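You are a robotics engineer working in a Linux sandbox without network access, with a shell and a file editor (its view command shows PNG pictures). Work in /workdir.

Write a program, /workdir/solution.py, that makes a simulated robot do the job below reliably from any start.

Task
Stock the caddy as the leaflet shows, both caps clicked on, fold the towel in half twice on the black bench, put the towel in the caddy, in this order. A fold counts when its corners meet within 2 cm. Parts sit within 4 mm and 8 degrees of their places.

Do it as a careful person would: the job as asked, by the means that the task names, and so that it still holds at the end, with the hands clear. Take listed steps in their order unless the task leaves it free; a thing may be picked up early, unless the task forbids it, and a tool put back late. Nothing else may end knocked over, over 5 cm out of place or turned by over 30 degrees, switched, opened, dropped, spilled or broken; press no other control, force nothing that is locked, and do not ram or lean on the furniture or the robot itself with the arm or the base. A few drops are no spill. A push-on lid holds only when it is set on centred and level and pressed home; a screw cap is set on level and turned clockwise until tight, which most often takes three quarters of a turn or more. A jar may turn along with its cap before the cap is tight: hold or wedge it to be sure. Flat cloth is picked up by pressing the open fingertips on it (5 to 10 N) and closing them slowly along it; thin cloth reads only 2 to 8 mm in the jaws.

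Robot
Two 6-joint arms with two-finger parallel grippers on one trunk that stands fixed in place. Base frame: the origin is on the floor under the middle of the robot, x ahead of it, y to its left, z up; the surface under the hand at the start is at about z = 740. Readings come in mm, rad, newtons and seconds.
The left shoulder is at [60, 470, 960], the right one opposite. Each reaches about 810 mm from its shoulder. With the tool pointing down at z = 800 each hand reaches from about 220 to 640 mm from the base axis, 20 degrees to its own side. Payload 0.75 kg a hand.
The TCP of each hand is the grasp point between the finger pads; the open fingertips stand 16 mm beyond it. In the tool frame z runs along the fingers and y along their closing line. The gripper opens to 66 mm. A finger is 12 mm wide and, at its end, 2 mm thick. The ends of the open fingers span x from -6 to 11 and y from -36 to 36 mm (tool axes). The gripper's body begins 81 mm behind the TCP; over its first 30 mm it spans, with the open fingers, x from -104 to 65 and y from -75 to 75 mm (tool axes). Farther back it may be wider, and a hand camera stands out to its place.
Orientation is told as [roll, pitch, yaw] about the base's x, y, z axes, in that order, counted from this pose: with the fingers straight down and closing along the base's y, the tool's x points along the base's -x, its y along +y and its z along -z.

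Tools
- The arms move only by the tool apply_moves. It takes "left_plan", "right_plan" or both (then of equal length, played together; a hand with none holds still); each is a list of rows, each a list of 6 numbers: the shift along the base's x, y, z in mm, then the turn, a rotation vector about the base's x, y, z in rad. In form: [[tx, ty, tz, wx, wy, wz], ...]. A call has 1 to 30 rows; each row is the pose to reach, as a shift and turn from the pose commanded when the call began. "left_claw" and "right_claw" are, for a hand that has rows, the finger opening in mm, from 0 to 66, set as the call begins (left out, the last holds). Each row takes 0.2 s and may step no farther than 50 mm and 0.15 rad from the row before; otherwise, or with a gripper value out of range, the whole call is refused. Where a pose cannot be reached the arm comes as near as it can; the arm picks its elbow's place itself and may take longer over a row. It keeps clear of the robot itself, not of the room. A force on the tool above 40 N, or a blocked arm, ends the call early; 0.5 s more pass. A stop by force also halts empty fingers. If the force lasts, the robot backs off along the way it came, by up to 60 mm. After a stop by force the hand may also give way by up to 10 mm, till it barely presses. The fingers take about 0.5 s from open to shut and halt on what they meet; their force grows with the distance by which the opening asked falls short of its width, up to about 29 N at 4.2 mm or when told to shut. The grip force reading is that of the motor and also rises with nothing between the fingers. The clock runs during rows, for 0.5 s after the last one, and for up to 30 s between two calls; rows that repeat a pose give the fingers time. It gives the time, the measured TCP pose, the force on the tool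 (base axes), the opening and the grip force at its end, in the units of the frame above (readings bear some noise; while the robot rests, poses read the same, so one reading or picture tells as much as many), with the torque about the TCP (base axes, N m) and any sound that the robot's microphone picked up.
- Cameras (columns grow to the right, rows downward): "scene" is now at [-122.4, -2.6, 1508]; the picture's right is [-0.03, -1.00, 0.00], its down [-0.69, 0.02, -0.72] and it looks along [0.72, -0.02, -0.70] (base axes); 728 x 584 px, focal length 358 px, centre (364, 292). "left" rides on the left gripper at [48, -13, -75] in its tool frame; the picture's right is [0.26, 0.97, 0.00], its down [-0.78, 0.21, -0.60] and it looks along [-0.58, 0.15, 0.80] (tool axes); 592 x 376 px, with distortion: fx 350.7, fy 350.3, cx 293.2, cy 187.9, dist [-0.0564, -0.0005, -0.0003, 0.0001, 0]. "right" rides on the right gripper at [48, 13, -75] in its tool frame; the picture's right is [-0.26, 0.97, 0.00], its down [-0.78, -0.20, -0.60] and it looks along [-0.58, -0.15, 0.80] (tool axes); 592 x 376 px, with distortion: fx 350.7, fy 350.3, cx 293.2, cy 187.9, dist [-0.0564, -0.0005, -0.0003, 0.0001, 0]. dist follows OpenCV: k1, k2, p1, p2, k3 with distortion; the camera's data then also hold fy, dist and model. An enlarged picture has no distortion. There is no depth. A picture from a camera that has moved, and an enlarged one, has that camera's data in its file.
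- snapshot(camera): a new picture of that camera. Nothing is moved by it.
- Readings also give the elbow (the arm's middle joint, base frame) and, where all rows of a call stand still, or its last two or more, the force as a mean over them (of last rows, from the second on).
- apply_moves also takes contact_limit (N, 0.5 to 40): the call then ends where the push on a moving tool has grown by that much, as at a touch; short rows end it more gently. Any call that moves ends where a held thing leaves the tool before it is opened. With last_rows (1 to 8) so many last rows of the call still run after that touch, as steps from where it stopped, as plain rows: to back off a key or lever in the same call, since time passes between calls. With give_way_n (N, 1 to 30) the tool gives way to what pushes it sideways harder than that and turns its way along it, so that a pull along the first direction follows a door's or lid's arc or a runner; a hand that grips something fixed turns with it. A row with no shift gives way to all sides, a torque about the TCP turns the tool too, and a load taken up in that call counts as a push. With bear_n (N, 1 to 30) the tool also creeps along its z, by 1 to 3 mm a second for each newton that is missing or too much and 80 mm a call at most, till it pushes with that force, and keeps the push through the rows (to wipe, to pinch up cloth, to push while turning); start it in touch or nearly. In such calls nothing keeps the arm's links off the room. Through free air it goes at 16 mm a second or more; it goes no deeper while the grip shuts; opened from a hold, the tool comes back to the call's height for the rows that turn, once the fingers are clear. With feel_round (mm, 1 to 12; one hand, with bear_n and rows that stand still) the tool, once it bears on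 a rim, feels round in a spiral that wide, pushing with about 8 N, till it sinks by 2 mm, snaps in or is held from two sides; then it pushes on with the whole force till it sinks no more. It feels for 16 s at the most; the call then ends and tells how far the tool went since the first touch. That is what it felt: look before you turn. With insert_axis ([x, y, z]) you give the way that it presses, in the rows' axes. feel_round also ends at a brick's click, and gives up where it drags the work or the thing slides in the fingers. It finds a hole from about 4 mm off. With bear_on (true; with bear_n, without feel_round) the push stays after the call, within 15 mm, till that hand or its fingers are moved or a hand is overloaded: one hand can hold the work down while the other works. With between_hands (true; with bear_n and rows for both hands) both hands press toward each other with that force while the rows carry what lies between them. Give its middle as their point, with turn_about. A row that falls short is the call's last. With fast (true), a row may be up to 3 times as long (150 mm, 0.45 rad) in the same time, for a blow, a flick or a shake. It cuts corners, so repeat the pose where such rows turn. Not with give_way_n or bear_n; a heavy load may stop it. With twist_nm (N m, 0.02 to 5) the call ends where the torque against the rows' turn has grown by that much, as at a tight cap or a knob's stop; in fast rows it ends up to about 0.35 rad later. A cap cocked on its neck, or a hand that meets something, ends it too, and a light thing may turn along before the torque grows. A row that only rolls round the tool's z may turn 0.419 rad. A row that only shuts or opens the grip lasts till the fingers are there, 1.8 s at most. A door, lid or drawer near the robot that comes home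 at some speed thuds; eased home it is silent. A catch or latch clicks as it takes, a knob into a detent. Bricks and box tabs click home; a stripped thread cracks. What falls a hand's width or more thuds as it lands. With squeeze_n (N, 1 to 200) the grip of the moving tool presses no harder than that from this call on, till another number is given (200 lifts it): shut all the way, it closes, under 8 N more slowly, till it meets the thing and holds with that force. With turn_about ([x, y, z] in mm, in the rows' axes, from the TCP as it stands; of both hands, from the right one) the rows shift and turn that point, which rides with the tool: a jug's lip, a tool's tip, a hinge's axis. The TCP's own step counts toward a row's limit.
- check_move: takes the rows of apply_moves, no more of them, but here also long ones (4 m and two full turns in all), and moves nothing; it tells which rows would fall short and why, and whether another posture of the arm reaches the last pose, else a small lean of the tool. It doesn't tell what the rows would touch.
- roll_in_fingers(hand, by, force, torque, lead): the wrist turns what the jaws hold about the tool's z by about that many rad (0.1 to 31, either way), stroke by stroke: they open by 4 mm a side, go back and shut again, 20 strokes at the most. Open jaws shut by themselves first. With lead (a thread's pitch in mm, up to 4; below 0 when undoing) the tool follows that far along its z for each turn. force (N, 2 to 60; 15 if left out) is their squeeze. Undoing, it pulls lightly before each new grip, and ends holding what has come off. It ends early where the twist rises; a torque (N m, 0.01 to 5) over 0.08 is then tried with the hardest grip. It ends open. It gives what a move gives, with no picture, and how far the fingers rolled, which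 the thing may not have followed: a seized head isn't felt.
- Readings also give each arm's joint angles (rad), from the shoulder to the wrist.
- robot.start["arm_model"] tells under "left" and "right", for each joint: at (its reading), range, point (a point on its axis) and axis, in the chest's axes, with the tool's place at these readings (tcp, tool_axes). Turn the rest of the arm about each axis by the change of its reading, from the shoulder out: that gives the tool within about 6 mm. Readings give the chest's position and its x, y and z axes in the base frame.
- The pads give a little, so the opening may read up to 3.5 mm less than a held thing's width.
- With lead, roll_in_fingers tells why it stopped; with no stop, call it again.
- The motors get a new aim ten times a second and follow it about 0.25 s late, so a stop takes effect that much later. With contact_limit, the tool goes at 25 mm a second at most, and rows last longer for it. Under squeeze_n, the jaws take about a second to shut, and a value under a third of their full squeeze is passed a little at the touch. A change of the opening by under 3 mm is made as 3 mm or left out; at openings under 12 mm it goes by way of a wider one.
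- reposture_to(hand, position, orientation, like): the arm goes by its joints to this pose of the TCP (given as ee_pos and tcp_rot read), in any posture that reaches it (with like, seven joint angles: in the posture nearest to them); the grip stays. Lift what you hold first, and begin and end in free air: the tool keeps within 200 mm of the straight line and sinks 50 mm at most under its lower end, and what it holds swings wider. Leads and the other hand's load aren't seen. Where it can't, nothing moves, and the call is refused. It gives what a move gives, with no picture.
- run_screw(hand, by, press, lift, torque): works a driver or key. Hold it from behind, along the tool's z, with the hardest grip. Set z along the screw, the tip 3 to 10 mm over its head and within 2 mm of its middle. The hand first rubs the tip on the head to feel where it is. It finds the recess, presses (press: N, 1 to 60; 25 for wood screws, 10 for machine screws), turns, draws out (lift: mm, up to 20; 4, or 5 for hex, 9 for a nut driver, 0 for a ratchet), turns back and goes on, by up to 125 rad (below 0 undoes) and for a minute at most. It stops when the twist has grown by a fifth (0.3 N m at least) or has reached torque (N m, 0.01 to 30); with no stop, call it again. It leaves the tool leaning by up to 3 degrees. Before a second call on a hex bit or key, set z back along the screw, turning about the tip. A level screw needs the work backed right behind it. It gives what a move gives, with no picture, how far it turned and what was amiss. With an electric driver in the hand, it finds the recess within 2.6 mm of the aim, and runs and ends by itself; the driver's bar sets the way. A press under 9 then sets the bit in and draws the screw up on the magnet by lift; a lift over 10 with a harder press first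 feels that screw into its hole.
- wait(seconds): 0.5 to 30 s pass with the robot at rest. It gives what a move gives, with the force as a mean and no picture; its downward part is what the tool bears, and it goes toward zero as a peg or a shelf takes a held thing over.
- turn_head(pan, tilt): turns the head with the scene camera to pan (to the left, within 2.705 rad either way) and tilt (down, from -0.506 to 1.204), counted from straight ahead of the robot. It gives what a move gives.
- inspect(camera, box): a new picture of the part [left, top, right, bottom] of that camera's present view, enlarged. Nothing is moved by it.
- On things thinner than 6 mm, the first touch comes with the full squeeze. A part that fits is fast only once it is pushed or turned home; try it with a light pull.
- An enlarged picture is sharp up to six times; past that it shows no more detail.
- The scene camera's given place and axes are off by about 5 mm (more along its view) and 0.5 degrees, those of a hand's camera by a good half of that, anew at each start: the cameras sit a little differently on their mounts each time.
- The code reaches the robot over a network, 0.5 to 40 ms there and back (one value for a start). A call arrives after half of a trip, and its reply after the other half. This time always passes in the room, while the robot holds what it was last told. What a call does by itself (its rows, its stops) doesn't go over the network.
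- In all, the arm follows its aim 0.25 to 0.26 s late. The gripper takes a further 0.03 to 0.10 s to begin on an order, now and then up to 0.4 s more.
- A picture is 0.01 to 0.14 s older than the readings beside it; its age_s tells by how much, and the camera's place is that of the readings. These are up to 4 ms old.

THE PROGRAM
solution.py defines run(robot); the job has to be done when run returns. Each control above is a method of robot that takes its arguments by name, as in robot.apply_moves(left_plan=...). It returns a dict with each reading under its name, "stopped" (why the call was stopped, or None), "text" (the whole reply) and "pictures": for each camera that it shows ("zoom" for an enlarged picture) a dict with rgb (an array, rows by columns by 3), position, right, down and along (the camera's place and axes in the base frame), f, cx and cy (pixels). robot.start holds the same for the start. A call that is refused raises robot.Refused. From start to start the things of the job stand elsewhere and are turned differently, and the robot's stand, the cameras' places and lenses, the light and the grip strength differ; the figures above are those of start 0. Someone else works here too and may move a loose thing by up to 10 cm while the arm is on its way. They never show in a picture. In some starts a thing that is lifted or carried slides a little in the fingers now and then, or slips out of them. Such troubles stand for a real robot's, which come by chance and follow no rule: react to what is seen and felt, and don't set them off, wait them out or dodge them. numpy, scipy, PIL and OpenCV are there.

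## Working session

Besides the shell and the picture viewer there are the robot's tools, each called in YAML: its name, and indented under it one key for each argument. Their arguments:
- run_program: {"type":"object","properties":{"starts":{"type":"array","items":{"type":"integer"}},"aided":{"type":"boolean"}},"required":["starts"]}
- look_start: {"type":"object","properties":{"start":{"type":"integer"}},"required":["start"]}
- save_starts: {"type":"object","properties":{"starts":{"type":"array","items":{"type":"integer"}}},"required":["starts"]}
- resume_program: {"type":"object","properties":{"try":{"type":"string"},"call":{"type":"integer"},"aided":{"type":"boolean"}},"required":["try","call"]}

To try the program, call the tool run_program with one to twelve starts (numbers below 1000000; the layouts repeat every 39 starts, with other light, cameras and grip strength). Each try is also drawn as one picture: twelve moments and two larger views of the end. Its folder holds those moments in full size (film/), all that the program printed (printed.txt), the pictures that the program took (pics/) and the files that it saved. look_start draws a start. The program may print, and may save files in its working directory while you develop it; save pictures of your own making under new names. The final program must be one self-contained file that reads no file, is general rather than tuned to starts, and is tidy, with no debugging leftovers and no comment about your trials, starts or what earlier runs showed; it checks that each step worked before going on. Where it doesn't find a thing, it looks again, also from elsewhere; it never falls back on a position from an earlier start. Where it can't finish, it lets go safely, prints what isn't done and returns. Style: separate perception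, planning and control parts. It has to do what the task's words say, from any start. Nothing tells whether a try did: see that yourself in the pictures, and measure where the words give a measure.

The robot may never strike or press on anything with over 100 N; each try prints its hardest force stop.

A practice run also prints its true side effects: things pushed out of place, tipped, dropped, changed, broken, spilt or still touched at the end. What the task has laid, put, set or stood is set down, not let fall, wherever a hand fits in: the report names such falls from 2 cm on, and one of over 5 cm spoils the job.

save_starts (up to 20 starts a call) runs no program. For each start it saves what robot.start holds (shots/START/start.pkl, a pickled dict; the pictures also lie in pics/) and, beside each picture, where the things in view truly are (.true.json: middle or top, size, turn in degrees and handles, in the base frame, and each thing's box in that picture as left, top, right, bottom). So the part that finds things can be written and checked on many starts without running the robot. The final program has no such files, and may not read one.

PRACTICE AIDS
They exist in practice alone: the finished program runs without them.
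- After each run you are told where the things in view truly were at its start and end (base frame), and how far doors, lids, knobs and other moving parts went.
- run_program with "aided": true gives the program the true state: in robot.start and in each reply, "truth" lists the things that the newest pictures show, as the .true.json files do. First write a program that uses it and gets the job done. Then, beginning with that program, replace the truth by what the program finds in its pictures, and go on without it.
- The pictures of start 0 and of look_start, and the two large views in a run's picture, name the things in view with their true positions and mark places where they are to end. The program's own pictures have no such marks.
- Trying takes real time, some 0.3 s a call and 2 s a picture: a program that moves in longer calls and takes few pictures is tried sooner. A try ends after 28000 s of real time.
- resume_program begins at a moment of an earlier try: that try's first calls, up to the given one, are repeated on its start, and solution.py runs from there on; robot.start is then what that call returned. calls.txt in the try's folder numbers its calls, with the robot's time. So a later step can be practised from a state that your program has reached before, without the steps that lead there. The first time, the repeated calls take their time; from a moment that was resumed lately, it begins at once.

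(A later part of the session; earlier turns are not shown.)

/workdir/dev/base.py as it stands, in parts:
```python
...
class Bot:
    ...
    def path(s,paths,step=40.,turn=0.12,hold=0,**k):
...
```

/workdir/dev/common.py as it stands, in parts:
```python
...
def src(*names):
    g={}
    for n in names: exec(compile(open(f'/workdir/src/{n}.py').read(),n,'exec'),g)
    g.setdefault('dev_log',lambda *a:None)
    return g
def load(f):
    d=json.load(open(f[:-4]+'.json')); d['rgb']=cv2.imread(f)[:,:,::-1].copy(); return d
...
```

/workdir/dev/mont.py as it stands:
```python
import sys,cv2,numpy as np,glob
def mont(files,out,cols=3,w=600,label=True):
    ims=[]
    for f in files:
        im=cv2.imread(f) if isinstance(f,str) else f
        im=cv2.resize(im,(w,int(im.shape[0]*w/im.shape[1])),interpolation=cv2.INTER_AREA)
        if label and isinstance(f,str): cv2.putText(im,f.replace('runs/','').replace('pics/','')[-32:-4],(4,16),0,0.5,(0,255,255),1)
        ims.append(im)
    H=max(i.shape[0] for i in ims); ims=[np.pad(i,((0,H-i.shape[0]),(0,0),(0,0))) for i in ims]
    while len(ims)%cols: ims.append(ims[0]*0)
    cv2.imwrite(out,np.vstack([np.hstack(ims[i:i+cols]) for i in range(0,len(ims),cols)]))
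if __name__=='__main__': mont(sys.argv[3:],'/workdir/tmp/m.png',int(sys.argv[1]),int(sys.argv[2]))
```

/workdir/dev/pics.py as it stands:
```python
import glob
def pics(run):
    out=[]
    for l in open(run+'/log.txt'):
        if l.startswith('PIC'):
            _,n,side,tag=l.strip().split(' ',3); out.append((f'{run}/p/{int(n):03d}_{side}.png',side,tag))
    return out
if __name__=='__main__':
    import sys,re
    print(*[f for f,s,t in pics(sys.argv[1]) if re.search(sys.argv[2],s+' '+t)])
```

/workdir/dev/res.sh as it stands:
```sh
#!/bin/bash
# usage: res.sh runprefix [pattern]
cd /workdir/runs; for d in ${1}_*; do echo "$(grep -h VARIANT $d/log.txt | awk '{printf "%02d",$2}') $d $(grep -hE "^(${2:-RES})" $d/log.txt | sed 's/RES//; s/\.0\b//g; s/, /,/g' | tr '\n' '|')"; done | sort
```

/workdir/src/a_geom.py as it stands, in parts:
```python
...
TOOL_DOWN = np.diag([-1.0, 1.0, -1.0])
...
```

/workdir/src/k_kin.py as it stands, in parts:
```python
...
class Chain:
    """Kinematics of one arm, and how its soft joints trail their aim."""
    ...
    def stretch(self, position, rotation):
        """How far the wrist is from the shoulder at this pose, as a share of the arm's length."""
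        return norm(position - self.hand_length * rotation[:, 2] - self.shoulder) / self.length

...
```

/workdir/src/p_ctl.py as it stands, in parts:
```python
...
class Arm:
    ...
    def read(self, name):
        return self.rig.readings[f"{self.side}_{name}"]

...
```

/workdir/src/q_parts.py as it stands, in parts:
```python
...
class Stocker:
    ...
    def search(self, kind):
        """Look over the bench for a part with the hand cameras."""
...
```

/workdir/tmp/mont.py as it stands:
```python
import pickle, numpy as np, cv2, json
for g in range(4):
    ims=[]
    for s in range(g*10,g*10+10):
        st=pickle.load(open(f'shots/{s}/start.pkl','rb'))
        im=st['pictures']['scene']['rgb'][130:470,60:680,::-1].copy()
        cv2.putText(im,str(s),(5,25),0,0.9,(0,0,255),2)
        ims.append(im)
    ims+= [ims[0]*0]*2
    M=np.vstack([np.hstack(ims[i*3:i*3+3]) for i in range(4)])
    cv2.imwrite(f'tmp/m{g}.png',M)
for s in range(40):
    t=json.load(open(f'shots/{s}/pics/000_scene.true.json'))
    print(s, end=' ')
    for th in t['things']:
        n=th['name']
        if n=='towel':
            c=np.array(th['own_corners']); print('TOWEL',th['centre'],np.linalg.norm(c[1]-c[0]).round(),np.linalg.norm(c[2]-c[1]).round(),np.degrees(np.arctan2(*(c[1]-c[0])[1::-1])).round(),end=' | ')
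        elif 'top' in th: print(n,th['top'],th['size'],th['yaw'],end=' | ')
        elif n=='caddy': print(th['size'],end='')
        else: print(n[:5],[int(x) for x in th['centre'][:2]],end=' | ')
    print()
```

run_program:
  starts: [23,62,101,140,1,40,9,48,15,54,27,37]
  aided: true

```text
start 23: the program ran to its end; ended at 409 s after 330 calls; force stops 1, the hardest at 40 N; side effects: none; picture: runs/043_start23/film.png
truly, at the start (base frame, mm): round brush middle [291.0, 258.0, 768.0], turned -108.0 degrees; red tape roll middle [744.0, 230.0, 749.0], turned -55.0 degrees; blue tape roll middle [450.0, 245.0, 749.0], turned 56.0 degrees; waste bag roll middle [440.0, 438.0, 770.0], turned -33.0 degrees; peg cap middle [629.0, 247.0, 748.0], turned -99.0 degrees; peg cap middle [562.0, 209.0, 748.0], turned -4.0 degrees; towel middle [432.0, -39.0, 743.0], its own corners [[295.0, 180.0, 743.0], [267.0, -221.0, 743.0], [563.0, -251.0, 743.0], [590.0, 150.0, 743.0]], 100% lying open; black bench top [564.0, -30.0, 740.0], turned 0.0 degrees; caddy top [410.0, -375.0, 744.0], turned -90.0 degrees; caddy middle [448.0, -375.0, 790.0], turned -90.0 degrees
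truly, at the end (base frame, mm): round brush middle [291.0, 258.0, 768.0], turned -108.0 degrees; red tape roll middle [744.0, 230.0, 749.0], turned -55.0 degrees; blue tape roll middle [450.0, 245.0, 749.0], turned 56.0 degrees; waste bag roll middle [440.0, 438.0, 770.0], turned -33.0 degrees; peg cap middle [629.0, 247.0, 748.0], turned -99.0 degrees; peg cap middle [562.0, 209.0, 748.0], turned -4.0 degrees; towel middle [458.0, -23.0, 743.0], its own corners [[342.0, 198.0, 743.0], [293.0, -198.0, 743.0], [583.0, -232.0, 743.0], [627.0, 151.0, 743.0]], 99% lying open; black bench top [564.0, -30.0, 740.0], turned 0.0 degrees; caddy top [410.0, -375.0, 744.0], turned -90.0 degrees; caddy middle [448.0, -375.0, 790.0], turned -90.0 degrees; leaflet middle [750.0, -371.0, 873.0], turned -83.0 degrees

start 62: the program ran to its end; ended at 408 s after 341 calls; force stops 0; side effects: none; picture: runs/043_start62/film.png
truly, at the start (base frame, mm): round brush middle [291.0, 258.0, 768.0], turned -108.0 degrees; red tape roll middle [744.0, 230.0, 749.0], turned -55.0 degrees; blue tape roll middle [450.0, 245.0, 749.0], turned 56.0 degrees; waste bag roll middle [440.0, 438.0, 770.0], turned -33.0 degrees; peg cap middle [629.0, 247.0, 748.0], turned -99.0 degrees; peg cap middle [562.0, 209.0, 748.0], turned -4.0 degrees; towel middle [432.0, -39.0, 743.0], its own corners [[295.0, 180.0, 743.0], [267.0, -221.0, 743.0], [563.0, -251.0, 743.0], [590.0, 150.0, 743.0]], 100% lying open; black bench top [564.0, -30.0, 740.0], turned 0.0 degrees; caddy top [410.0, -375.0, 744.0], turned -90.0 degrees; caddy middle [448.0, -375.0, 790.0], turned -90.0 degrees; leaflet middle [750.0, -371.0, 873.0], turned -83.0 degrees
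truly, at the end (base frame, mm): round brush middle [291.0, 258.0, 768.0], turned -108.0 degrees; red tape roll middle [744.0, 230.0, 749.0], turned -55.0 degrees; blue tape roll middle [450.0, 245.0, 749.0], turned 56.0 degrees; waste bag roll middle [440.0, 438.0, 770.0], turned -33.0 degrees; peg cap middle [629.0, 247.0, 748.0], turned -99.0 degrees; peg cap middle [562.0, 209.0, 748.0], turned -4.0 degrees; towel middle [447.0, -35.0, 743.0], its own corners [[313.0, 178.0, 743.0], [293.0, -221.0, 743.0], [583.0, -237.0, 743.0], [604.0, 151.0, 743.0]], 99% lying open; black bench top [564.0, -30.0, 740.0], turned 0.0 degrees; caddy top [410.0, -375.0, 744.0], turned -90.0 degrees; caddy middle [448.0, -375.0, 790.0], turned -90.0 degrees; leaflet middle [750.0, -371.0, 873.0], turned -83.0 degrees

start 101: the program ran to its end; ended at 431 s after 329 calls; force stops 0; side effects: none; picture: runs/043_start101/film.png
truly, at the start (base frame, mm): round brush middle [291.0, 258.0, 768.0], turned -108.0 degrees; red tape roll middle [744.0, 230.0, 749.0], turned -55.0 degrees; blue tape roll middle [450.0, 245.0, 749.0], turned 56.0 degrees; waste bag roll middle [440.0, 438.0, 770.0], turned -33.0 degrees; peg cap middle [629.0, 247.0, 748.0], turned -99.0 degrees; peg cap middle [562.0, 209.0, 748.0], turned -4.0 degrees; towel middle [432.0, -39.0, 743.0], its own corners [[295.0, 180.0, 743.0], [267.0, -221.0, 743.0], [563.0, -251.0, 743.0], [590.0, 150.0, 743.0]], 100% lying open; black bench top [564.0, -30.0, 740.0], turned 0.0 degrees; caddy top [410.0, -375.0, 744.0], turned -90.0 degrees
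truly, at the end (base frame, mm): round brush middle [291.0, 258.0, 768.0], turned -108.0 degrees; red tape roll middle [744.0, 230.0, 749.0], turned -55.0 degrees; blue tape roll middle [450.0, 245.0, 749.0], turned 56.0 degrees; waste bag roll middle [440.0, 438.0, 770.0], turned -33.0 degrees; peg cap middle [629.0, 247.0, 748.0], turned -99.0 degrees; peg cap middle [562.0, 209.0, 748.0], turned -4.0 degrees; towel middle [415.0, -34.0, 747.0], its own corners [[400.0, 180.0, 743.0], [285.0, -191.0, 743.0], [481.0, -244.0, 743.0], [568.0, 128.0, 743.0]], 71% lying open; black bench top [564.0, -30.0, 740.0], turned 0.0 degrees; caddy top [410.0, -375.0, 744.0], turned -90.0 degrees; caddy middle [448.0, -375.0, 790.0], turned -90.0 degrees; leaflet middle [750.0, -371.0, 873.0], turned -83.0 degrees

start 140: the program ran to its end; ended at 411 s after 338 calls; force stops 0; side effects: none; picture: runs/043_start140/film.png
truly, at the start (base frame, mm): round brush middle [291.0, 258.0, 768.0], turned -108.0 degrees; red tape roll middle [744.0, 230.0, 749.0], turned -55.0 degrees; blue tape roll middle [450.0, 245.0, 749.0], turned 56.0 degrees; waste bag roll middle [440.0, 438.0, 770.0], turned -33.0 degrees; peg cap middle [629.0, 247.0, 748.0], turned -99.0 degrees; peg cap middle [562.0, 209.0, 748.0], turned -4.0 degrees; towel middle [432.0, -39.0, 743.0], its own corners [[295.0, 180.0, 743.0], [267.0, -221.0, 743.0], [563.0, -251.0, 743.0], [590.0, 150.0, 743.0]], 100% lying open; black bench top [564.0, -30.0, 740.0], turned 0.0 degrees; caddy top [410.0, -375.0, 744.0], turned -90.0 degrees; caddy middle [448.0, -375.0, 790.0], turned -90.0 degrees
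truly, at the end (base frame, mm): round brush middle [291.0, 258.0, 768.0], turned -108.0 degrees; red tape roll middle [744.0, 230.0, 749.0], turned -55.0 degrees; blue tape roll middle [450.0, 245.0, 749.0], turned 56.0 degrees; waste bag roll middle [440.0, 438.0, 770.0], turned -33.0 degrees; peg cap middle [629.0, 247.0, 748.0], turned -99.0 degrees; peg cap middle [562.0, 209.0, 748.0], turned -4.0 degrees; towel middle [420.0, -36.0, 743.0], its own corners [[277.0, 175.0, 743.0], [261.0, -222.0, 743.0], [553.0, -241.0, 743.0], [570.0, 155.0, 743.0]], 100% lying open; black bench top [564.0, -30.0, 740.0], turned 0.0 degrees; caddy top [410.0, -375.0, 744.0], turned -90.0 degrees; caddy middle [448.0, -375.0, 790.0], turned -90.0 degrees

start 1: the program ran to its end; ended at 403 s after 325 calls; force stops 0; side effects: none; picture: runs/043_start1/film.png
truly, at the start (base frame, mm): round brush middle [244.0, 275.0, 768.0], turned 168.0 degrees; red tape roll middle [540.0, 407.0, 749.0], turned -113.0 degrees; blue tape roll middle [335.0, 242.0, 749.0], turned -109.0 degrees; waste bag roll middle [310.0, 405.0, 770.0], turned 28.0 degrees; peg cap middle [614.0, 235.0, 748.0], turned -56.0 degrees; peg cap middle [620.0, 350.0, 748.0], turned 21.0 degrees; towel middle [419.0, -24.0, 743.0], its own corners [[274.0, 190.0, 743.0], [261.0, -212.0, 743.0], [557.0, -231.0, 743.0], [571.0, 170.0, 743.0]], 100% lying open; black bench top [514.0, -30.0, 740.0], turned 0.0 degrees; caddy top [360.0, -375.0, 744.0], turned -90.0 degrees; caddy middle [398.0, -375.0, 790.0], turned -90.0 degrees
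truly, at the end (base frame, mm): round brush middle [244.0, 275.0, 768.0], turned 168.0 degrees; blue tape roll middle [335.0, 242.0, 749.0], turned -109.0 degrees; waste bag roll middle [310.0, 405.0, 770.0], turned 28.0 degrees; peg cap middle [614.0, 235.0, 748.0], turned -56.0 degrees; peg cap middle [620.0, 350.0, 748.0], turned 21.0 degrees; towel middle [458.0, -48.0, 743.0], its own corners [[314.0, 160.0, 743.0], [316.0, -239.0, 743.0], [602.0, -246.0, 743.0], [604.0, 146.0, 743.0]], 100% lying open; black bench top [514.0, -30.0, 740.0], turned 0.0 degrees; caddy top [360.0, -375.0, 744.0], turned -90.0 degrees; leaflet middle [716.0, -358.0, 873.0], turned -93.0 degrees; caddy middle [398.0, -375.0, 790.0], turned -90.0 degrees; leaflet middle [951.0, -415.0, 873.0], turned 90.0 degrees

start 40: the program ran to its end; ended at 32 s after 25 calls; force stops 0; side effects: caddy towel is still touched; picture: runs/043_start40/film.png
truly, at the start (base frame, mm): round brush middle [244.0, 275.0, 768.0], turned 168.0 degrees; red tape roll middle [540.0, 407.0, 749.0], turned -113.0 degrees; blue tape roll middle [335.0, 242.0, 749.0], turned -109.0 degrees; waste bag roll middle [310.0, 405.0, 770.0], turned 28.0 degrees; peg cap middle [614.0, 235.0, 748.0], turned -56.0 degrees; peg cap middle [620.0, 350.0, 748.0], turned 21.0 degrees; towel middle [419.0, -24.0, 743.0], its own corners [[274.0, 190.0, 743.0], [261.0, -212.0, 743.0], [557.0, -231.0, 743.0], [571.0, 170.0, 743.0]], 100% lying open; black bench top [514.0, -30.0, 740.0], turned 0.0 degrees; caddy top [360.0, -375.0, 744.0], turned -90.0 degrees; caddy middle [398.0, -375.0, 790.0], turned -90.0 degrees
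truly, at the end (base frame, mm): round brush middle [244.0, 275.0, 768.0], turned 168.0 degrees; red tape roll middle [540.0, 407.0, 749.0], turned -113.0 degrees; blue tape roll middle [335.0, 242.0, 749.0], turned -109.0 degrees; waste bag roll middle [310.0, 405.0, 770.0], turned 28.0 degrees; peg cap middle [614.0, 235.0, 748.0], turned -56.0 degrees; peg cap middle [620.0, 350.0, 748.0], turned 21.0 degrees; towel middle [408.0, 38.0, 797.0], its own corners [[466.0, 196.0, 836.0], [264.0, -96.0, 743.0], [540.0, -118.0, 743.0], [485.0, 205.0, 853.0]], 53% lying open; black bench top [514.0, -30.0, 740.0], turned 0.0 degrees; caddy top [360.0, -375.0, 744.0], turned -90.0 degrees; caddy middle [398.0, -375.0, 790.0], turned -90.0 degrees; leaflet middle [713.0, -358.0, 873.0], turned -93.0 degrees

start 9: the program ran to its end; ended at 417 s after 338 calls; force stops 0; side effects: none; picture: runs/043_start9/film.png
truly, at the start (base frame, mm): round brush middle [609.0, 299.0, 768.0], turned 67.0 degrees; red tape roll middle [354.0, 438.0, 749.0], turned -143.0 degrees; blue tape roll middle [387.0, 243.0, 749.0], turned 163.0 degrees; waste bag roll middle [280.0, 439.0, 770.0], turned -11.0 degrees; peg cap middle [248.0, 339.0, 748.0], turned 49.0 degrees; peg cap middle [434.0, 389.0, 748.0], turned -149.0 degrees; towel middle [452.0, -9.0, 743.0], its own corners [[294.0, 196.0, 743.0], [305.0, -206.0, 743.0], [602.0, -208.0, 743.0], [591.0, 194.0, 743.0]], 100% lying open; black bench top [514.0, -30.0, 740.0], turned 0.0 degrees; caddy top [360.0, -375.0, 744.0], turned -90.0 degrees; caddy middle [398.0, -375.0, 790.0], turned -90.0 degrees
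truly, at the end (base frame, mm): round brush middle [609.0, 299.0, 768.0], turned 67.0 degrees; red tape roll middle [354.0, 438.0, 749.0], turned -143.0 degrees; blue tape roll middle [387.0, 243.0, 749.0], turned 163.0 degrees; waste bag roll middle [280.0, 439.0, 770.0], turned -11.0 degrees; peg cap middle [248.0, 339.0, 748.0], turned 49.0 degrees; peg cap middle [434.0, 389.0, 748.0], turned -149.0 degrees; towel middle [456.0, -11.0, 743.0], its own corners [[312.0, 200.0, 743.0], [297.0, -198.0, 743.0], [588.0, -216.0, 743.0], [604.0, 183.0, 743.0]], 100% lying open; black bench top [514.0, -30.0, 740.0], turned 0.0 degrees; caddy top [360.0, -375.0, 744.0], turned -90.0 degrees; caddy middle [398.0, -375.0, 790.0], turned -90.0 degrees; leaflet middle [719.0, -282.0, 873.0], turned -89.0 degrees

start 48: the program ran to its end; ended at 397 s after 330 calls; force stops 0; side effects: none; picture: runs/043_start48/film.png
truly, at the start (base frame, mm): round brush middle [609.0, 299.0, 768.0], turned 67.0 degrees; red tape roll middle [354.0, 438.0, 749.0], turned -143.0 degrees; blue tape roll middle [387.0, 243.0, 749.0], turned 163.0 degrees; waste bag roll middle [280.0, 439.0, 770.0], turned -11.0 degrees; peg cap middle [248.0, 339.0, 748.0], turned 49.0 degrees; peg cap middle [434.0, 389.0, 748.0], turned -149.0 degrees; towel middle [452.0, -9.0, 743.0], its own corners [[294.0, 196.0, 743.0], [305.0, -206.0, 743.0], [602.0, -208.0, 743.0], [591.0, 194.0, 743.0]], 100% lying open; black bench top [514.0, -30.0, 740.0], turned 0.0 degrees; caddy top [360.0, -375.0, 744.0], turned -90.0 degrees; caddy middle [398.0, -375.0, 790.0], turned -90.0 degrees; leaflet middle [714.0, -281.0, 873.0], turned -88.0 degrees
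truly, at the end (base frame, mm): round brush middle [609.0, 299.0, 768.0], turned 67.0 degrees; red tape roll middle [354.0, 438.0, 749.0], turned -143.0 degrees; blue tape roll middle [387.0, 243.0, 749.0], turned 163.0 degrees; waste bag roll middle [280.0, 439.0, 770.0], turned -11.0 degrees; peg cap middle [248.0, 339.0, 748.0], turned 49.0 degrees; peg cap middle [434.0, 389.0, 748.0], turned -149.0 degrees; towel middle [471.0, -28.0, 743.0], its own corners [[337.0, 185.0, 743.0], [318.0, -215.0, 743.0], [609.0, -225.0, 743.0], [629.0, 156.0, 743.0]], 100% lying open; black bench top [514.0, -30.0, 740.0], turned 0.0 degrees; caddy top [360.0, -375.0, 744.0], turned -90.0 degrees; leaflet middle [726.0, -281.0, 873.0], turned -91.0 degrees; caddy middle [398.0, -375.0, 790.0], turned -90.0 degrees

start 15: the program ran to its end; ended at 312 s after 255 calls; force stops 4, the hardest at 40 N; side effects: caddy towel is still touched; picture: runs/043_start15/film.png
truly, at the start (base frame, mm): round brush middle [697.0, 350.0, 768.0], turned -23.0 degrees; red tape roll middle [594.0, 323.0, 749.0], turned 7.0 degrees; blue tape roll middle [426.0, 238.0, 749.0], turned -90.0 degrees; waste bag roll middle [565.0, 233.0, 770.0], turned -97.0 degrees; peg cap middle [333.0, 224.0, 748.0], turned 162.0 degrees; peg cap middle [680.0, 186.0, 748.0], turned -170.0 degrees; towel middle [467.0, -38.0, 743.0], its own corners [[307.0, 166.0, 743.0], [321.0, -236.0, 743.0], [618.0, -236.0, 743.0], [604.0, 166.0, 743.0]], 100% lying open; black bench top [614.0, -30.0, 740.0], turned 0.0 degrees; caddy top [460.0, -375.0, 744.0], turned -90.0 degrees; caddy middle [498.0, -375.0, 790.0], turned -90.0 degrees
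truly, at the end (base frame, mm): round brush middle [697.0, 350.0, 768.0], turned -23.0 degrees; red tape roll middle [594.0, 323.0, 749.0], turned 7.0 degrees; blue tape roll middle [426.0, 238.0, 749.0], turned -90.0 degrees; waste bag roll middle [565.0, 233.0, 770.0], turned -97.0 degrees; peg cap middle [333.0, 224.0, 748.0], turned 162.0 degrees; peg cap middle [680.0, 186.0, 748.0], turned -170.0 degrees; towel middle [499.0, 18.0, 791.0], its own corners [[530.0, 184.0, 834.0], [336.0, -111.0, 743.0], [616.0, -165.0, 743.0], [481.0, 146.0, 796.0]], 63% lying open; black bench top [614.0, -30.0, 740.0], turned 0.0 degrees; caddy top [460.0, -375.0, 744.0], turned -90.0 degrees; caddy middle [498.0, -375.0, 790.0], turned -90.0 degrees; leaflet middle [816.0, -342.0, 873.0], turned -92.0 degrees

start 54: the program ran to its end; ended at 397 s after 328 calls; force stops 6, the hardest at 40 N; side effects: none; picture: runs/043_start54/film.png
truly, at the start (base frame, mm): round brush middle [697.0, 350.0, 768.0], turned -23.0 degrees; red tape roll middle [594.0, 323.0, 749.0], turned 7.0 degrees; blue tape roll middle [426.0, 238.0, 749.0], turned -90.0 degrees; waste bag roll middle [565.0, 233.0, 770.0], turned -97.0 degrees; peg cap middle [333.0, 224.0, 748.0], turned 162.0 degrees; peg cap middle [680.0, 186.0, 748.0], turned -170.0 degrees; towel middle [467.0, -38.0, 743.0], its own corners [[307.0, 166.0, 743.0], [321.0, -236.0, 743.0], [618.0, -236.0, 743.0], [604.0, 166.0, 743.0]], 100% lying open; black bench top [614.0, -30.0, 740.0], turned 0.0 degrees; caddy top [460.0, -375.0, 744.0], turned -90.0 degrees
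truly, at the end (base frame, mm): round brush middle [697.0, 350.0, 768.0], turned -23.0 degrees; red tape roll middle [594.0, 323.0, 749.0], turned 7.0 degrees; blue tape roll middle [426.0, 238.0, 749.0], turned -90.0 degrees; waste bag roll middle [565.0, 233.0, 770.0], turned -97.0 degrees; peg cap middle [333.0, 224.0, 748.0], turned 162.0 degrees; towel middle [457.0, -35.0, 743.0], its own corners [[311.0, 173.0, 743.0], [316.0, -228.0, 743.0], [608.0, -227.0, 743.0], [602.0, 152.0, 743.0]], 99% lying open; black bench top [614.0, -30.0, 740.0], turned 0.0 degrees; caddy top [460.0, -375.0, 744.0], turned -90.0 degrees; caddy middle [498.0, -375.0, 790.0], turned -90.0 degrees; leaflet middle [816.0, -342.0, 873.0], turned -92.0 degrees

start 27: the program ran to its end; ended at 418 s after 328 calls; force stops 0; side effects: none; picture: runs/043_start27/film.png
truly, at the start (base frame, mm): round brush middle [417.0, 453.0, 768.0], turned -120.0 degrees; red tape roll middle [681.0, 152.0, 749.0], turned -125.0 degrees; blue tape roll middle [342.0, 334.0, 749.0], turned 35.0 degrees; waste bag roll middle [481.0, 223.0, 770.0], turned -109.0 degrees; peg cap middle [618.0, 357.0, 748.0], turned 127.0 degrees; peg cap middle [593.0, 235.0, 748.0], turned -39.0 degrees; towel middle [470.0, -26.0, 743.0], its own corners [[329.0, 191.0, 743.0], [309.0, -211.0, 743.0], [605.0, -236.0, 743.0], [625.0, 166.0, 743.0]], 100% lying open; black bench top [614.0, -30.0, 740.0], turned 0.0 degrees; caddy top [460.0, -375.0, 744.0], turned -90.0 degrees
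truly, at the end (base frame, mm): round brush middle [417.0, 453.0, 768.0], turned -120.0 degrees; red tape roll middle [681.0, 152.0, 749.0], turned -125.0 degrees; blue tape roll middle [342.0, 334.0, 749.0], turned 35.0 degrees; waste bag roll middle [475.0, 237.0, 770.0], turned -97.0 degrees; peg cap middle [618.0, 357.0, 748.0], turned 127.0 degrees; peg cap middle [593.0, 235.0, 748.0], turned -39.0 degrees; towel middle [449.0, -35.0, 744.0], its own corners [[367.0, 194.0, 743.0], [276.0, -194.0, 743.0], [535.0, -253.0, 743.0], [620.0, 127.0, 743.0]], 94% lying open; black bench top [614.0, -30.0, 740.0], turned 0.0 degrees; caddy top [460.0, -375.0, 744.0], turned -90.0 degrees; caddy middle [498.0, -375.0, 790.0], turned -90.0 degrees; leaflet middle [807.0, -256.0, 873.0], turned -99.0 degrees

start 37: the program ran to its end; ended at 407 s after 329 calls; force stops 0; side effects: none; picture: runs/043_start37/film.png
truly, at the start (base frame, mm): round brush middle [358.0, 423.0, 768.0], turned 113.0 degrees; red tape roll middle [572.0, 416.0, 749.0], turned 31.0 degrees; blue tape roll middle [478.0, 237.0, 749.0], turned -101.0 degrees; waste bag roll middle [501.0, 487.0, 770.0], turned -97.0 degrees; peg cap middle [356.0, 302.0, 748.0], turned 112.0 degrees; peg cap middle [563.0, 286.0, 748.0], turned -41.0 degrees; towel middle [516.0, -44.0, 743.0], its own corners [[365.0, 166.0, 743.0], [363.0, -236.0, 743.0], [660.0, -247.0, 743.0], [662.0, 154.0, 743.0]], 100% lying open; black bench top [614.0, -30.0, 740.0], turned 0.0 degrees; caddy top [460.0, -375.0, 744.0], turned -90.0 degrees; caddy middle [498.0, -375.0, 790.0], turned -90.0 degrees
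truly, at the end (base frame, mm): round brush middle [358.0, 423.0, 768.0], turned 113.0 degrees; red tape roll middle [572.0, 416.0, 749.0], turned 31.0 degrees; blue tape roll middle [478.0, 237.0, 749.0], turned -101.0 degrees; waste bag roll middle [501.0, 487.0, 770.0], turned -97.0 degrees; peg cap middle [356.0, 302.0, 748.0], turned 112.0 degrees; peg cap middle [563.0, 286.0, 748.0], turned -41.0 degrees; towel middle [442.0, -61.0, 743.0], its own corners [[273.0, 131.0, 740.0], [312.0, -261.0, 743.0], [602.0, -250.0, 743.0], [563.0, 147.0, 743.0]], 100% lying open; black bench top [614.0, -30.0, 740.0], turned 0.0 degrees; caddy top [460.0, -375.0, 744.0], turned -90.0 degrees; caddy middle [498.0, -375.0, 790.0], turned -90.0 degrees
```

```bash
cd /workdir; dev/res.sh 043 | sed 's/| op /|/g' | cut -c1-400
```

```text
 043_start1  5 22|3.6 3.9| 36|3.9 4.5| 36|3.6 4.5| 36|3.6 4.8| 32|3.6 3.9| 33|3.6 4.8| 36|3.9 4.5| 37|3.6 4.2| 34|3.9 4.2| 35|3.6 4.5| 36|3.9 4.5| 36|3.6 4.5| 37|3.6 6.6| 37|3.6 4.5| 35|
 043_start101  9 22| MISS| 29|3.8 4.5| 31|3.8 4.5| 35|4.5 4.5| 36|3.5 4.5| 31|3.8 4.2| 34|4.8 4.5| 32|4.2 4.2| 34|4.8 6.1| 48|3.8 4.5| 38|5.4 4.2| 33|6.7 4.2| 36|4.2 4.2| 38|5.8 4.5| 38|
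 043_start140  5 0|0 4| MISS| 7|4 4| 35|5.3 5.1| 36|4.2 4| 35|4 4.2| 35|4 5.1| 35|4.2 4.2| 34|4.2 5.9| 35|4.2 6.1| 34|4 4| 34|4 4| 33|5.5 4| 35|5.7 4.2| 33|5.3 4.2| 35|
 043_start15  14 0|6 4.1| 22|3.9 4.1| 23|3.9 3.7| 24|3.9 5.8| 21|4.4 6| 21|3.5 4.6| 29|4.1 4.1| 21|3.9 6.2| 22|4.4 4.4| 21|4.1 5.8| 21|6.9 6.2| 87| STUCK 10| shake 753 840| shake 755 848| high 791 945|
 043_start23  9 22| MISS| 29| MISS| 21|3.8 4.2| 32|0.7 4.5| MISS| 18|7.3 4.5| 32|4.2 4.2| 34|3.8 4.2| 32|5.9 4.5| 35|5.6 4.5| 35|5.9 4.9| 32|5.9 4.2| 31|3.8 4.5| 36|4.2 4.5| 34|3.8 4.5| 30|
 043_start27  14 0|5.5 4| 22|5.5 4.2| 27|5.7 4| 24|5.5 5.9| 27|6.1 4.2| 31|4.2 5.5| 32|4.2 4.2| 30|5.7 3.8| 26|4.2 3.8| 31|4.2 5.5| 32|5.9 3.8| 27|4.2 4.4| 23|4.2 4| 31|5.9 4| 23|
 043_start37  5 22|5.5 4.4| 36|3.7 4.4| 36|4 4.4| 36|4 4.8| 36|3.7 4.8| 37|4 4.4| 36|3.7 4.8| 36|5.7 4.6| 35|4 4.4| 34|3.7 4.2| 36|3.7 4.4| 37|4 4.4| 36|3.7 6.6| 36|3.7 4.4| 35|
 043_start40  9 0|6.4 4.2| 99| STUCK 0| shake 757 855| shake 756 855| high 797 954|
 043_start48  3 0|4.5 3.8| 37|6.2 4| 34|4.2 4| 35|4.2 5.8| 34|4.2 5.1| 36|4.2 3.5| 34|4.2 4.2| 34|5.6 4| 35|4.2 6.2| 35|4.2 4.2| 34|4.2 6.2| 34|4.2 6.1| 33|4.2 4.2| 33|5.4 4.2| 36|
 043_start54  9 0|3.8 5.1| 32|3.4 5.5| 32|6 4| 30|3.8 4| 34|3.9 5.8| 33|5.4 4| 30|5.7 4| 32|4 4| 35|5.5 4| 29|3.8 4| 31|3.8 4.5| 32|4 4.2| 34|3.8 4| 32|3.8 4| 32|
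 043_start62  3 0|4.2 4| 36|4.4 6.3| 33|4.2 4.2| 35|4.4 4.4| 35|4.4 4.4| 34|4.4 4.4| 35|4.2 4.2| 35|4.4 4.2| 34|4.2 4.4| 35|4.4 4.2| 35|4.4 4.4| 34|6.3 4.2| 35|4.2 6.5| 34|4.2 4.2| 36|
 043_start9  5 0|3.4 4.6| 37|4.6 4.2| 36|4.6 4.2| 36|4.6 4.6| 34|4.6 6.5| 34|4.6 4.6| 33|4.6 4.2| 33|4.2 4.6| 34|4.6 4.2| 34|4.6 4.2| 35|4.2 4.6| 33|4.6 4.6| 33|4.6 4.6| 34|4.6 4.6| 33|
```

```bash
cd /workdir; head -22 runs/043_start140/log.txt | cut -c1-250 | tail -16; echo; head -14 runs/043_start101/log.txt | cut -c1-300 | tail -7; echo; grep -n -B14 -A12 "RES FAIL 440" runs/038_start5/log.txt | cut -c1-250
```

```text
 # 5 7.5 apply L [437.8, 144.0, 771.0] F [1.5, -1.3, 2.7] op 54.0 R [418.2, -212.3, 772.5] F [-2.7, -1.3, 3.3] op 54.0  
 # 6 8.2 apply L [436.0, 145.3, 770.9] F [-4.1, 4.1, -0.2] op 54.0  
 # 7 9.0 apply L [437.3, 142.4, 771.7] F [-2.0, -0.9, -3.6] op 54.0 R [418.9, -210.5, 771.6] F [3.1, 1.0, -1.1] op 54.0  
settled 3 [1.64, 1.57]
 # 8 9.9 apply L [437.7, 142.4, 763.5] F [-6.6, 5.3, 3.4] op 54.0 R [419.2, -211.4, 762.4] F [-0.3, -1.1, 2.6] op 54.0  
 # 9 11.4 apply L [438.9, 141.5, 761.9] F [-7.2, 5.1, 7.7] op 54.1 R [419.9, -211.1, 759.6] F [-2.5, -2.4, 11.9] op 54.1 {'bear_n': 5, 'insert_axis': [0.0, 0.0, -1.0]} 
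pressed [1.13, -1.78, -1.1] [1.29, 0.05, -3.4]
 # 10 17.1 apply L [440.3, 139.4, 760.6] F [-5.7, 3.6, 7.6] op 0.0 R [420.0, -209.3, 759.3] F [0.5, 0.6, 7.3] op 4.8 {'squeeze_n': 6, 'bear_n': 5, 'insert_axis': [0.0, 0.0, -1.0], 'left_claw': 0.0, 'right_claw': 0.0} 
 # 11 18.1 apply L [440.7, 139.2, 760.5] F [-4.8, 3.0, 9.0] op 0.0 R [419.8, -209.4, 759.3] F [-2.4, -1.0, 8.2] op 4.0 {'left_claw': 0.0, 'right_claw': 0.0, 'squeeze_n': 200, 'bear_n': 5, 'insert_axis': [0.0, 0.0, -1.0]} 
 # 12 19.2 apply L [438.4, 141.9, 778.1] F [-0.9, 0.8, -4.9] op 0.0 R [416.6, -211.5, 780.1] F [0.7, 1.3, -5.4] op 4.0  
RES op 0.0 4.0
 # 13 20.2 apply L [442.1, 138.6, 770.5] F [-5.9, 5.4, 1.7] op 0.0 R [419.6, -209.0, 767.7] F [-5.6, -3.9, 2.6] op 4.0  
RES MISS
PICP 14 0 left
PICP 15 0 right
 # 16 21.2 apply L [443.2, 137.8, 760.5] F [-5.4, 4.0, 10.6] op 0.0 R [422.0, -208.3, 758.9] F [-7.9, -5.5, 11.8] op 4.0  

 # 6 9.1 apply L [439.9, 140.3, 772.4] F [-3.1, 3.9, -0.9] op 54.1  
 # 7 9.8 apply L [439.8, 140.3, 772.5] F [7.4, -6.6, -3.8] op 54.1  
settled 3 [1.63, 1.21]
 # 8 10.8 apply L [437.1, 139.0, 763.6] F [2.5, -1.1, 3.6] op 54.1 R [416.5, -212.4, 763.7] F [-1.5, -1.7, 2.8] op 54.1  
 # 9 12.3 apply L [437.5, 138.3, 761.5] F [-4.1, 3.1, 13.8] op 54.4 R [418.0, -211.5, 759.5] F [-5.1, -4.2, 14.1] op 54.4 {'bear_n': 9, 'insert_axis': [0.0, 0.0, -1.0]} 
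pressed [-0.9, -1.34, -1.5] [2.18, 1.2, -3.5]
 # 10 17.9 apply L [436.6, 135.8, 760.3] F [-3.9, 3.5, 11.3] op 0.0 R [417.9, -208.7, 759.2] F [-3.2, -3.5, 10.5] op 9.9 {'squeeze_n': 6, 'bear_n': 9, 'insert_axis': [0.0, 0.0, -1.0], 'left_claw': 0.0, 'right_claw': 0.0} 

595-pressed [2.54, 0.07, -6.21]
596- # 429 507.1 apply L [475.1, 316.1, 759.9] F [-1.6, -0.8, 15.0] op 14.3 {'squeeze_n': 6, 'bear_n': 12, 'insert_axis': [0.0, 0.0, -1.0], 'left_claw': 0.0} 
597- # 430 508.1 apply L [475.7, 318.3, 760.0] F [1.2, -1.8, 13.3] op 7.0 {'left_claw': 0.0, 'squeeze_n': 200, 'bear_n': 12, 'insert_axis': [0.0, 0.0, -1.0]} 
598- # 431 509.2 apply L [471.9, 316.5, 775.0] F [-0.4, 1.5, -4.1] op 5.9  
599-RES op 5.9
600- # 432 510.0 repos L [478.0, 311.6, 777.0] F [1.5, 0.8, -4.7] op 5.9 {'hand': 'left'} 
601- # 434 514.2 apply L [443.6, 9.9, 805.9] F [-9.7, 13.3, 1.6] op 5.9  
602-PICL 435
603- # 436 515.1 apply L [443.6, 9.2, 804.3] F [11.6, -13.3, -3.7] op 5.9  
604- # 437 515.8 apply L [442.7, 9.8, 807.9] F [8.8, -9.5, -4.5] op 5.9  
605-settled 2 [0.68]
606- # 438 516.9 apply L [441.3, 10.3, 787.3] F [0.9, -0.6, 3.2] op 5.9  
607- # 439 518.1 apply L [440.0, 11.2, 784.2] F [-4.9, 6.6, 2.3] op 44.1 {'left_claw': 44.0} 
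608- # 440 519.9 apply L [438.8, -32.3, 830.6] F [-5.5, 7.2, -2.0] op 44.1  ['stopped in row 5 (left hand): the force on the tool passed its limit at 40 N (the readings are from after the stop); the commanded pose is now the measured one']
609:RES FAIL 440 a move was cut short (stopped in row 5 (left hand): the force on the t
610-PICF 441
611- # 442 524.5 apply L [346.6, 472.3, 1053.2] F [0.2, -0.5, -5.4] op 44.1  
612- # 443 525.3 repos L [343.1, 480.5, 1036.9] F [1.8, -0.2, 3.6] op 44.1 {'hand': 'left'} 
613-track [451.8, -362.3, 740.1] yaw 0.1 tilt 0.3 q 0.81 1.0 664 true [460.0, -375.0, 744.0] -90.0
614-towel [434.5, 64.3, 764.0] 205.5 152.6 0.23 corners [376.4, 167.6] [345.9, -27.5] [497.3, -41.8] [518.5, 147.1] true [[490.0, -37.0, 763.0], [495.0, -37.0, 743.0], [499.0, -46.0, 748.0], [494.0, -49.0, 756.0]]
615- # 447 532.2 apply L [436.3, 45.2, 793.7] F [2.1, -1.5, 2.2] op 59.8 {'left_claw': 60.0} 
616- # 448 532.9 apply L [436.1, 45.2, 791.4] F [1.9, -1.2, 2.8] op 59.8 {'left_claw': 60.0} 
617-settled 0 [1.61]
618- # 449 533.9 apply L [436.4, 45.2, 778.4] F [2.4, -1.8, 2.4] op 59.8  
619- # 450 535.4 apply L [437.0, 44.0, 769.9] F [1.8, -1.8, 6.8] op 59.8 {'bear_n': 6, 'insert_axis': [0.0, 0.0, -1.0]} 
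620- # 451 539.1 apply L [434.5, 43.0, 768.0] F [-7.6, 9.9, 8.2] op 59.8 {'bear_n': 6, 'insert_axis': [0.0, 0.0, -1.0]} 
621- # 452 543.0 apply L [432.0, 39.7, 768.9] F [-8.9, 7.1, 9.1] op 59.8 {'bear_n': 6, 'insert_axis': [0.0, 0.0, -1.0]} 
```

```bash
cd /workdir && cat > tmp/a12.py <<'EOF'
import sys; sys.path.insert(0,'dev')
from common import *
G=src('a_geom','k_kin','m_plan') if 0 else src('a_geom','b_view','c_fit','d_hand','e_things','k_kin','m_plan'); globals().update(G)
ch=Chain(pickle.load(open('shots/0/start.pkl','rb')),'left')
for run in sorted(glob.glob('runs/03[78]_*')):
    L=open(run+'/log.txt').read().split('\n')
    for i,l in enumerate(L):
        if l.startswith('PICL'):
            d=json.load(open(f"{run}/p/{int(l.split()[1]):03d}_left.json"))['readings']; R=Rotation.from_euler('xyz',d['left_tcp_rot']).as_matrix()@TOOL_DOWN
            ps=[np.array(eval(re.search(r'\[[^\]]*\]',x).group(0))) for x in L[i+1:i+10] if x.startswith(' #') and 'apply L' in x]
            print(run[5:],'lean',np.degrees(np.arccos(-R[2,2])).round(),[(int(p[1]),int(p[2]),round(ch.stretch(p,R),3)) for p in ps[-5:]], int(ps[0][0]))
EOF
python3 tmp/a12.py
```

```text
037_start13 lean 4.0 [(35, 784, 0.924), (36, 783, 0.924), (-6, 806, 0.978), (-6, 842, 0.984), (481, 1031, 0.632)] 435
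037_start17 lean 0.0 [(67, 785, 0.913), (68, 783, 0.912), (26, 808, 0.969), (25, 843, 0.977), (479, 1030, 0.643)] 440
037_start26 lean 0.0 [(62, 786, 0.902), (60, 786, 0.904), (18, 810, 0.956), (17, 845, 0.963), (480, 1030, 0.642)] 424
037_start3 lean 1.0 [(44, 785, 0.926), (47, 781, 0.92), (5, 804, 0.971), (6, 836, 0.975), (477, 1029, 0.64)] 432
037_start31 lean 9.0 [(26, 786, 0.93), (27, 783, 0.927), (-13, 807, 0.982), (-13, 839, 0.986), (480, 1030, 0.619)] 455
037_start35 lean 1.0 [(42, 787, 0.932), (42, 785, 0.931), (1, 808, 0.985), (2, 838, 0.988), (479, 1030, 0.639)] 436
037_start36 lean 1.0 [(42, 787, 0.945), (43, 785, 0.943), (3, 816, 0.996), (7, 846, 0.993), (479, 1030, 0.637)] 446
037_start6 lean 9.0 [(40, 785, 0.929), (41, 783, 0.926), (0, 806, 0.977), (0, 840, 0.983), (480, 1030, 0.618)] 469
037_start8 lean 5.0 [(46, 785, 0.925), (47, 783, 0.923), (6, 806, 0.976), (6, 839, 0.982), (480, 1031, 0.633)] 450
038_start1 lean 7.0 [(27, 787, 0.941), (29, 783, 0.938), (-13, 812, 0.994), (-8, 844, 0.99), (479, 1031, 0.626)] 455
038_start12 lean 7.0 [(26, 784, 0.93), (27, 783, 0.929), (-14, 807, 0.984), (-14, 843, 0.991), (480, 1031, 0.626)] 445
038_start2 lean 2.0 [(38, 787, 0.93), (38, 785, 0.928), (-2, 808, 0.981), (-2, 842, 0.986), (480, 1029, 0.636)] 430
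038_start4 lean 4.0 [(45, 784, 0.926), (45, 782, 0.923), (4, 806, 0.977), (4, 840, 0.983), (479, 1030, 0.63)] 449
038_start5 lean 8.0 [(9, 807, 0.947), (10, 787, 0.943), (11, 784, 0.94), (-32, 830, 1.001), (472, 1053, 0.656)] 443
038_start7 lean 7.0 [(42, 786, 0.926), (41, 786, 0.928), (0, 808, 0.98), (1, 842, 0.986), (480, 1030, 0.624)] 460
038_start9 lean 4.0 [(41, 786, 0.93), (40, 786, 0.931), (-1, 809, 0.986), (0, 840, 0.987), (481, 1031, 0.634)] 443
```

```bash
cd /workdir && for f in $(grep -l "held thing le" runs/0[23]*/log.txt runs/04*/log.txt); do n=$(grep -n -m1 "held thing le" $f | cut -d: -f1); echo "$f t=$(sed -n ${n}p $f | cut -c1-90) | $(head -$n $f | grep '^grasp' | tail -1 | cut -c1-26) | $(head -$n $f | grep '^carry' | tail -1)"; done; echo; grep -c . /dev/null; grep -l "^sight" runs/0[23]*/log.txt | sed 's/_start.*//' | uniq -c | tr '\n' ' '
```

```text
runs/020_start23/log.txt t= # 9 91.5 apply R [431.3, -48.2, 762.2] F [0.7, 1.6, 0.6] op 53.2 {'bear_n': 20, 'insert_a |  | 
runs/021_start179/log.txt t= # 54 86.5 apply R [466.1, -12.4, 763.7] F [8.8, 9.5, 1.4] op 21.2 {'bear_n': 20, 'insert_ |  | 
runs/021_start335/log.txt t= # 52 83.8 apply R [446.0, -51.1, 762.7] F [-2.2, -1.7, 2.4] op 19.6 {'bear_n': 12, 'inser |  | 
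runs/021_start413/log.txt t= # 35 55.5 apply L [437.3, 306.5, 761.7] F [0.1, 0.0, 2.2] op 13.8 {'bear_n': 8, 'insert_a |  | 
runs/022_start101/log.txt t= # 12 20.1 apply L [448.3, 315.1, 835.1] F [-3.7, 1.1, 0.0] op 0.0  ['stopped in row 6 (le |  | 
runs/024_start2/log.txt t= # 80 99.7 apply R [392.2, -190.9, 824.2] F [1.6, 1.1, 0.4] op 0.0  ['stopped in row 8 (ri |  | 
runs/030_start18/log.txt t= # 82 90.2 apply L [467.2, 152.3, 793.0] F [3.5, -2.1, -1.0] op 0.0  ['stopped in row 8 (l | grasp left red tape [597.1 | carry at 34.0
runs/030_start32/log.txt t= # 116 122.5 apply R [342.9, -126.2, 812.3] F [-4.0, -4.4, 0.0] op 0.0  ['stopped in row 7 | grasp right red tape [291. | carry at 50.4
runs/032_start62/log.txt t= # 17 33.1 apply L [451.5, 219.8, 794.9] F [-1.5, 1.6, -0.2] op 0.0  ['stopped in row 3 (l |  | 
runs/033_start62/log.txt t= # 6 9.6 apply L [448.5, 243.8, 812.6] F [-2.8, 1.3, 0.7] op 0.0  ['stopped in row 3 (left |  | 
runs/034_start257/log.txt t= # 11 19.5 apply L [451.2, 243.9, 812.0] F [2.3, -1.1, 0.7] op 0.0  ['stopped in row 3 (le |  | 
runs/036_start62/log.txt t= # 16 34.7 apply L [512.8, 354.4, 837.4] F [4.1, -1.3, -0.5] op 0.0  ['stopped in row 10 ( |  | 
runs/037_start12/log.txt t= # 170 188.1 apply R [509.6, -221.6, 813.8] F [5.1, 2.4, -0.6] op 0.0  ['stopped in row 8  | grasp right blue tape [465 | carry at 49.9
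runs/038_start12/log.txt t= # 196 203.7 apply R [501.2, -218.5, 809.2] F [-4.2, -1.7, 0.9] op 0.0  ['stopped in row 8 | grasp right blue tape [456 | carry at 49.8
runs/038_start6/log.txt t= # 312 379.6 apply R [631.4, -457.8, 848.4] F [-5.5, -0.3, -1.3] op 0.0  ['stopped in row  | grasp right cap [450.3, -4 | carry at 50.2
runs/043_start101/log.txt t= # 12 20.4 apply L [432.7, 139.8, 777.0] F [-1.7, 1.1, 0.4] op 0.0 R [414.3, -209.8, 777.4 |  | 
runs/043_start23/log.txt t= # 13 21.4 apply L [435.7, 142.5, 776.9] F [-2.2, 1.5, -0.1] op 0.0 R [417.6, -210.7, 777. |  | 

0
      1 runs/027      12 runs/030      12 runs/037      12 runs/038 
```

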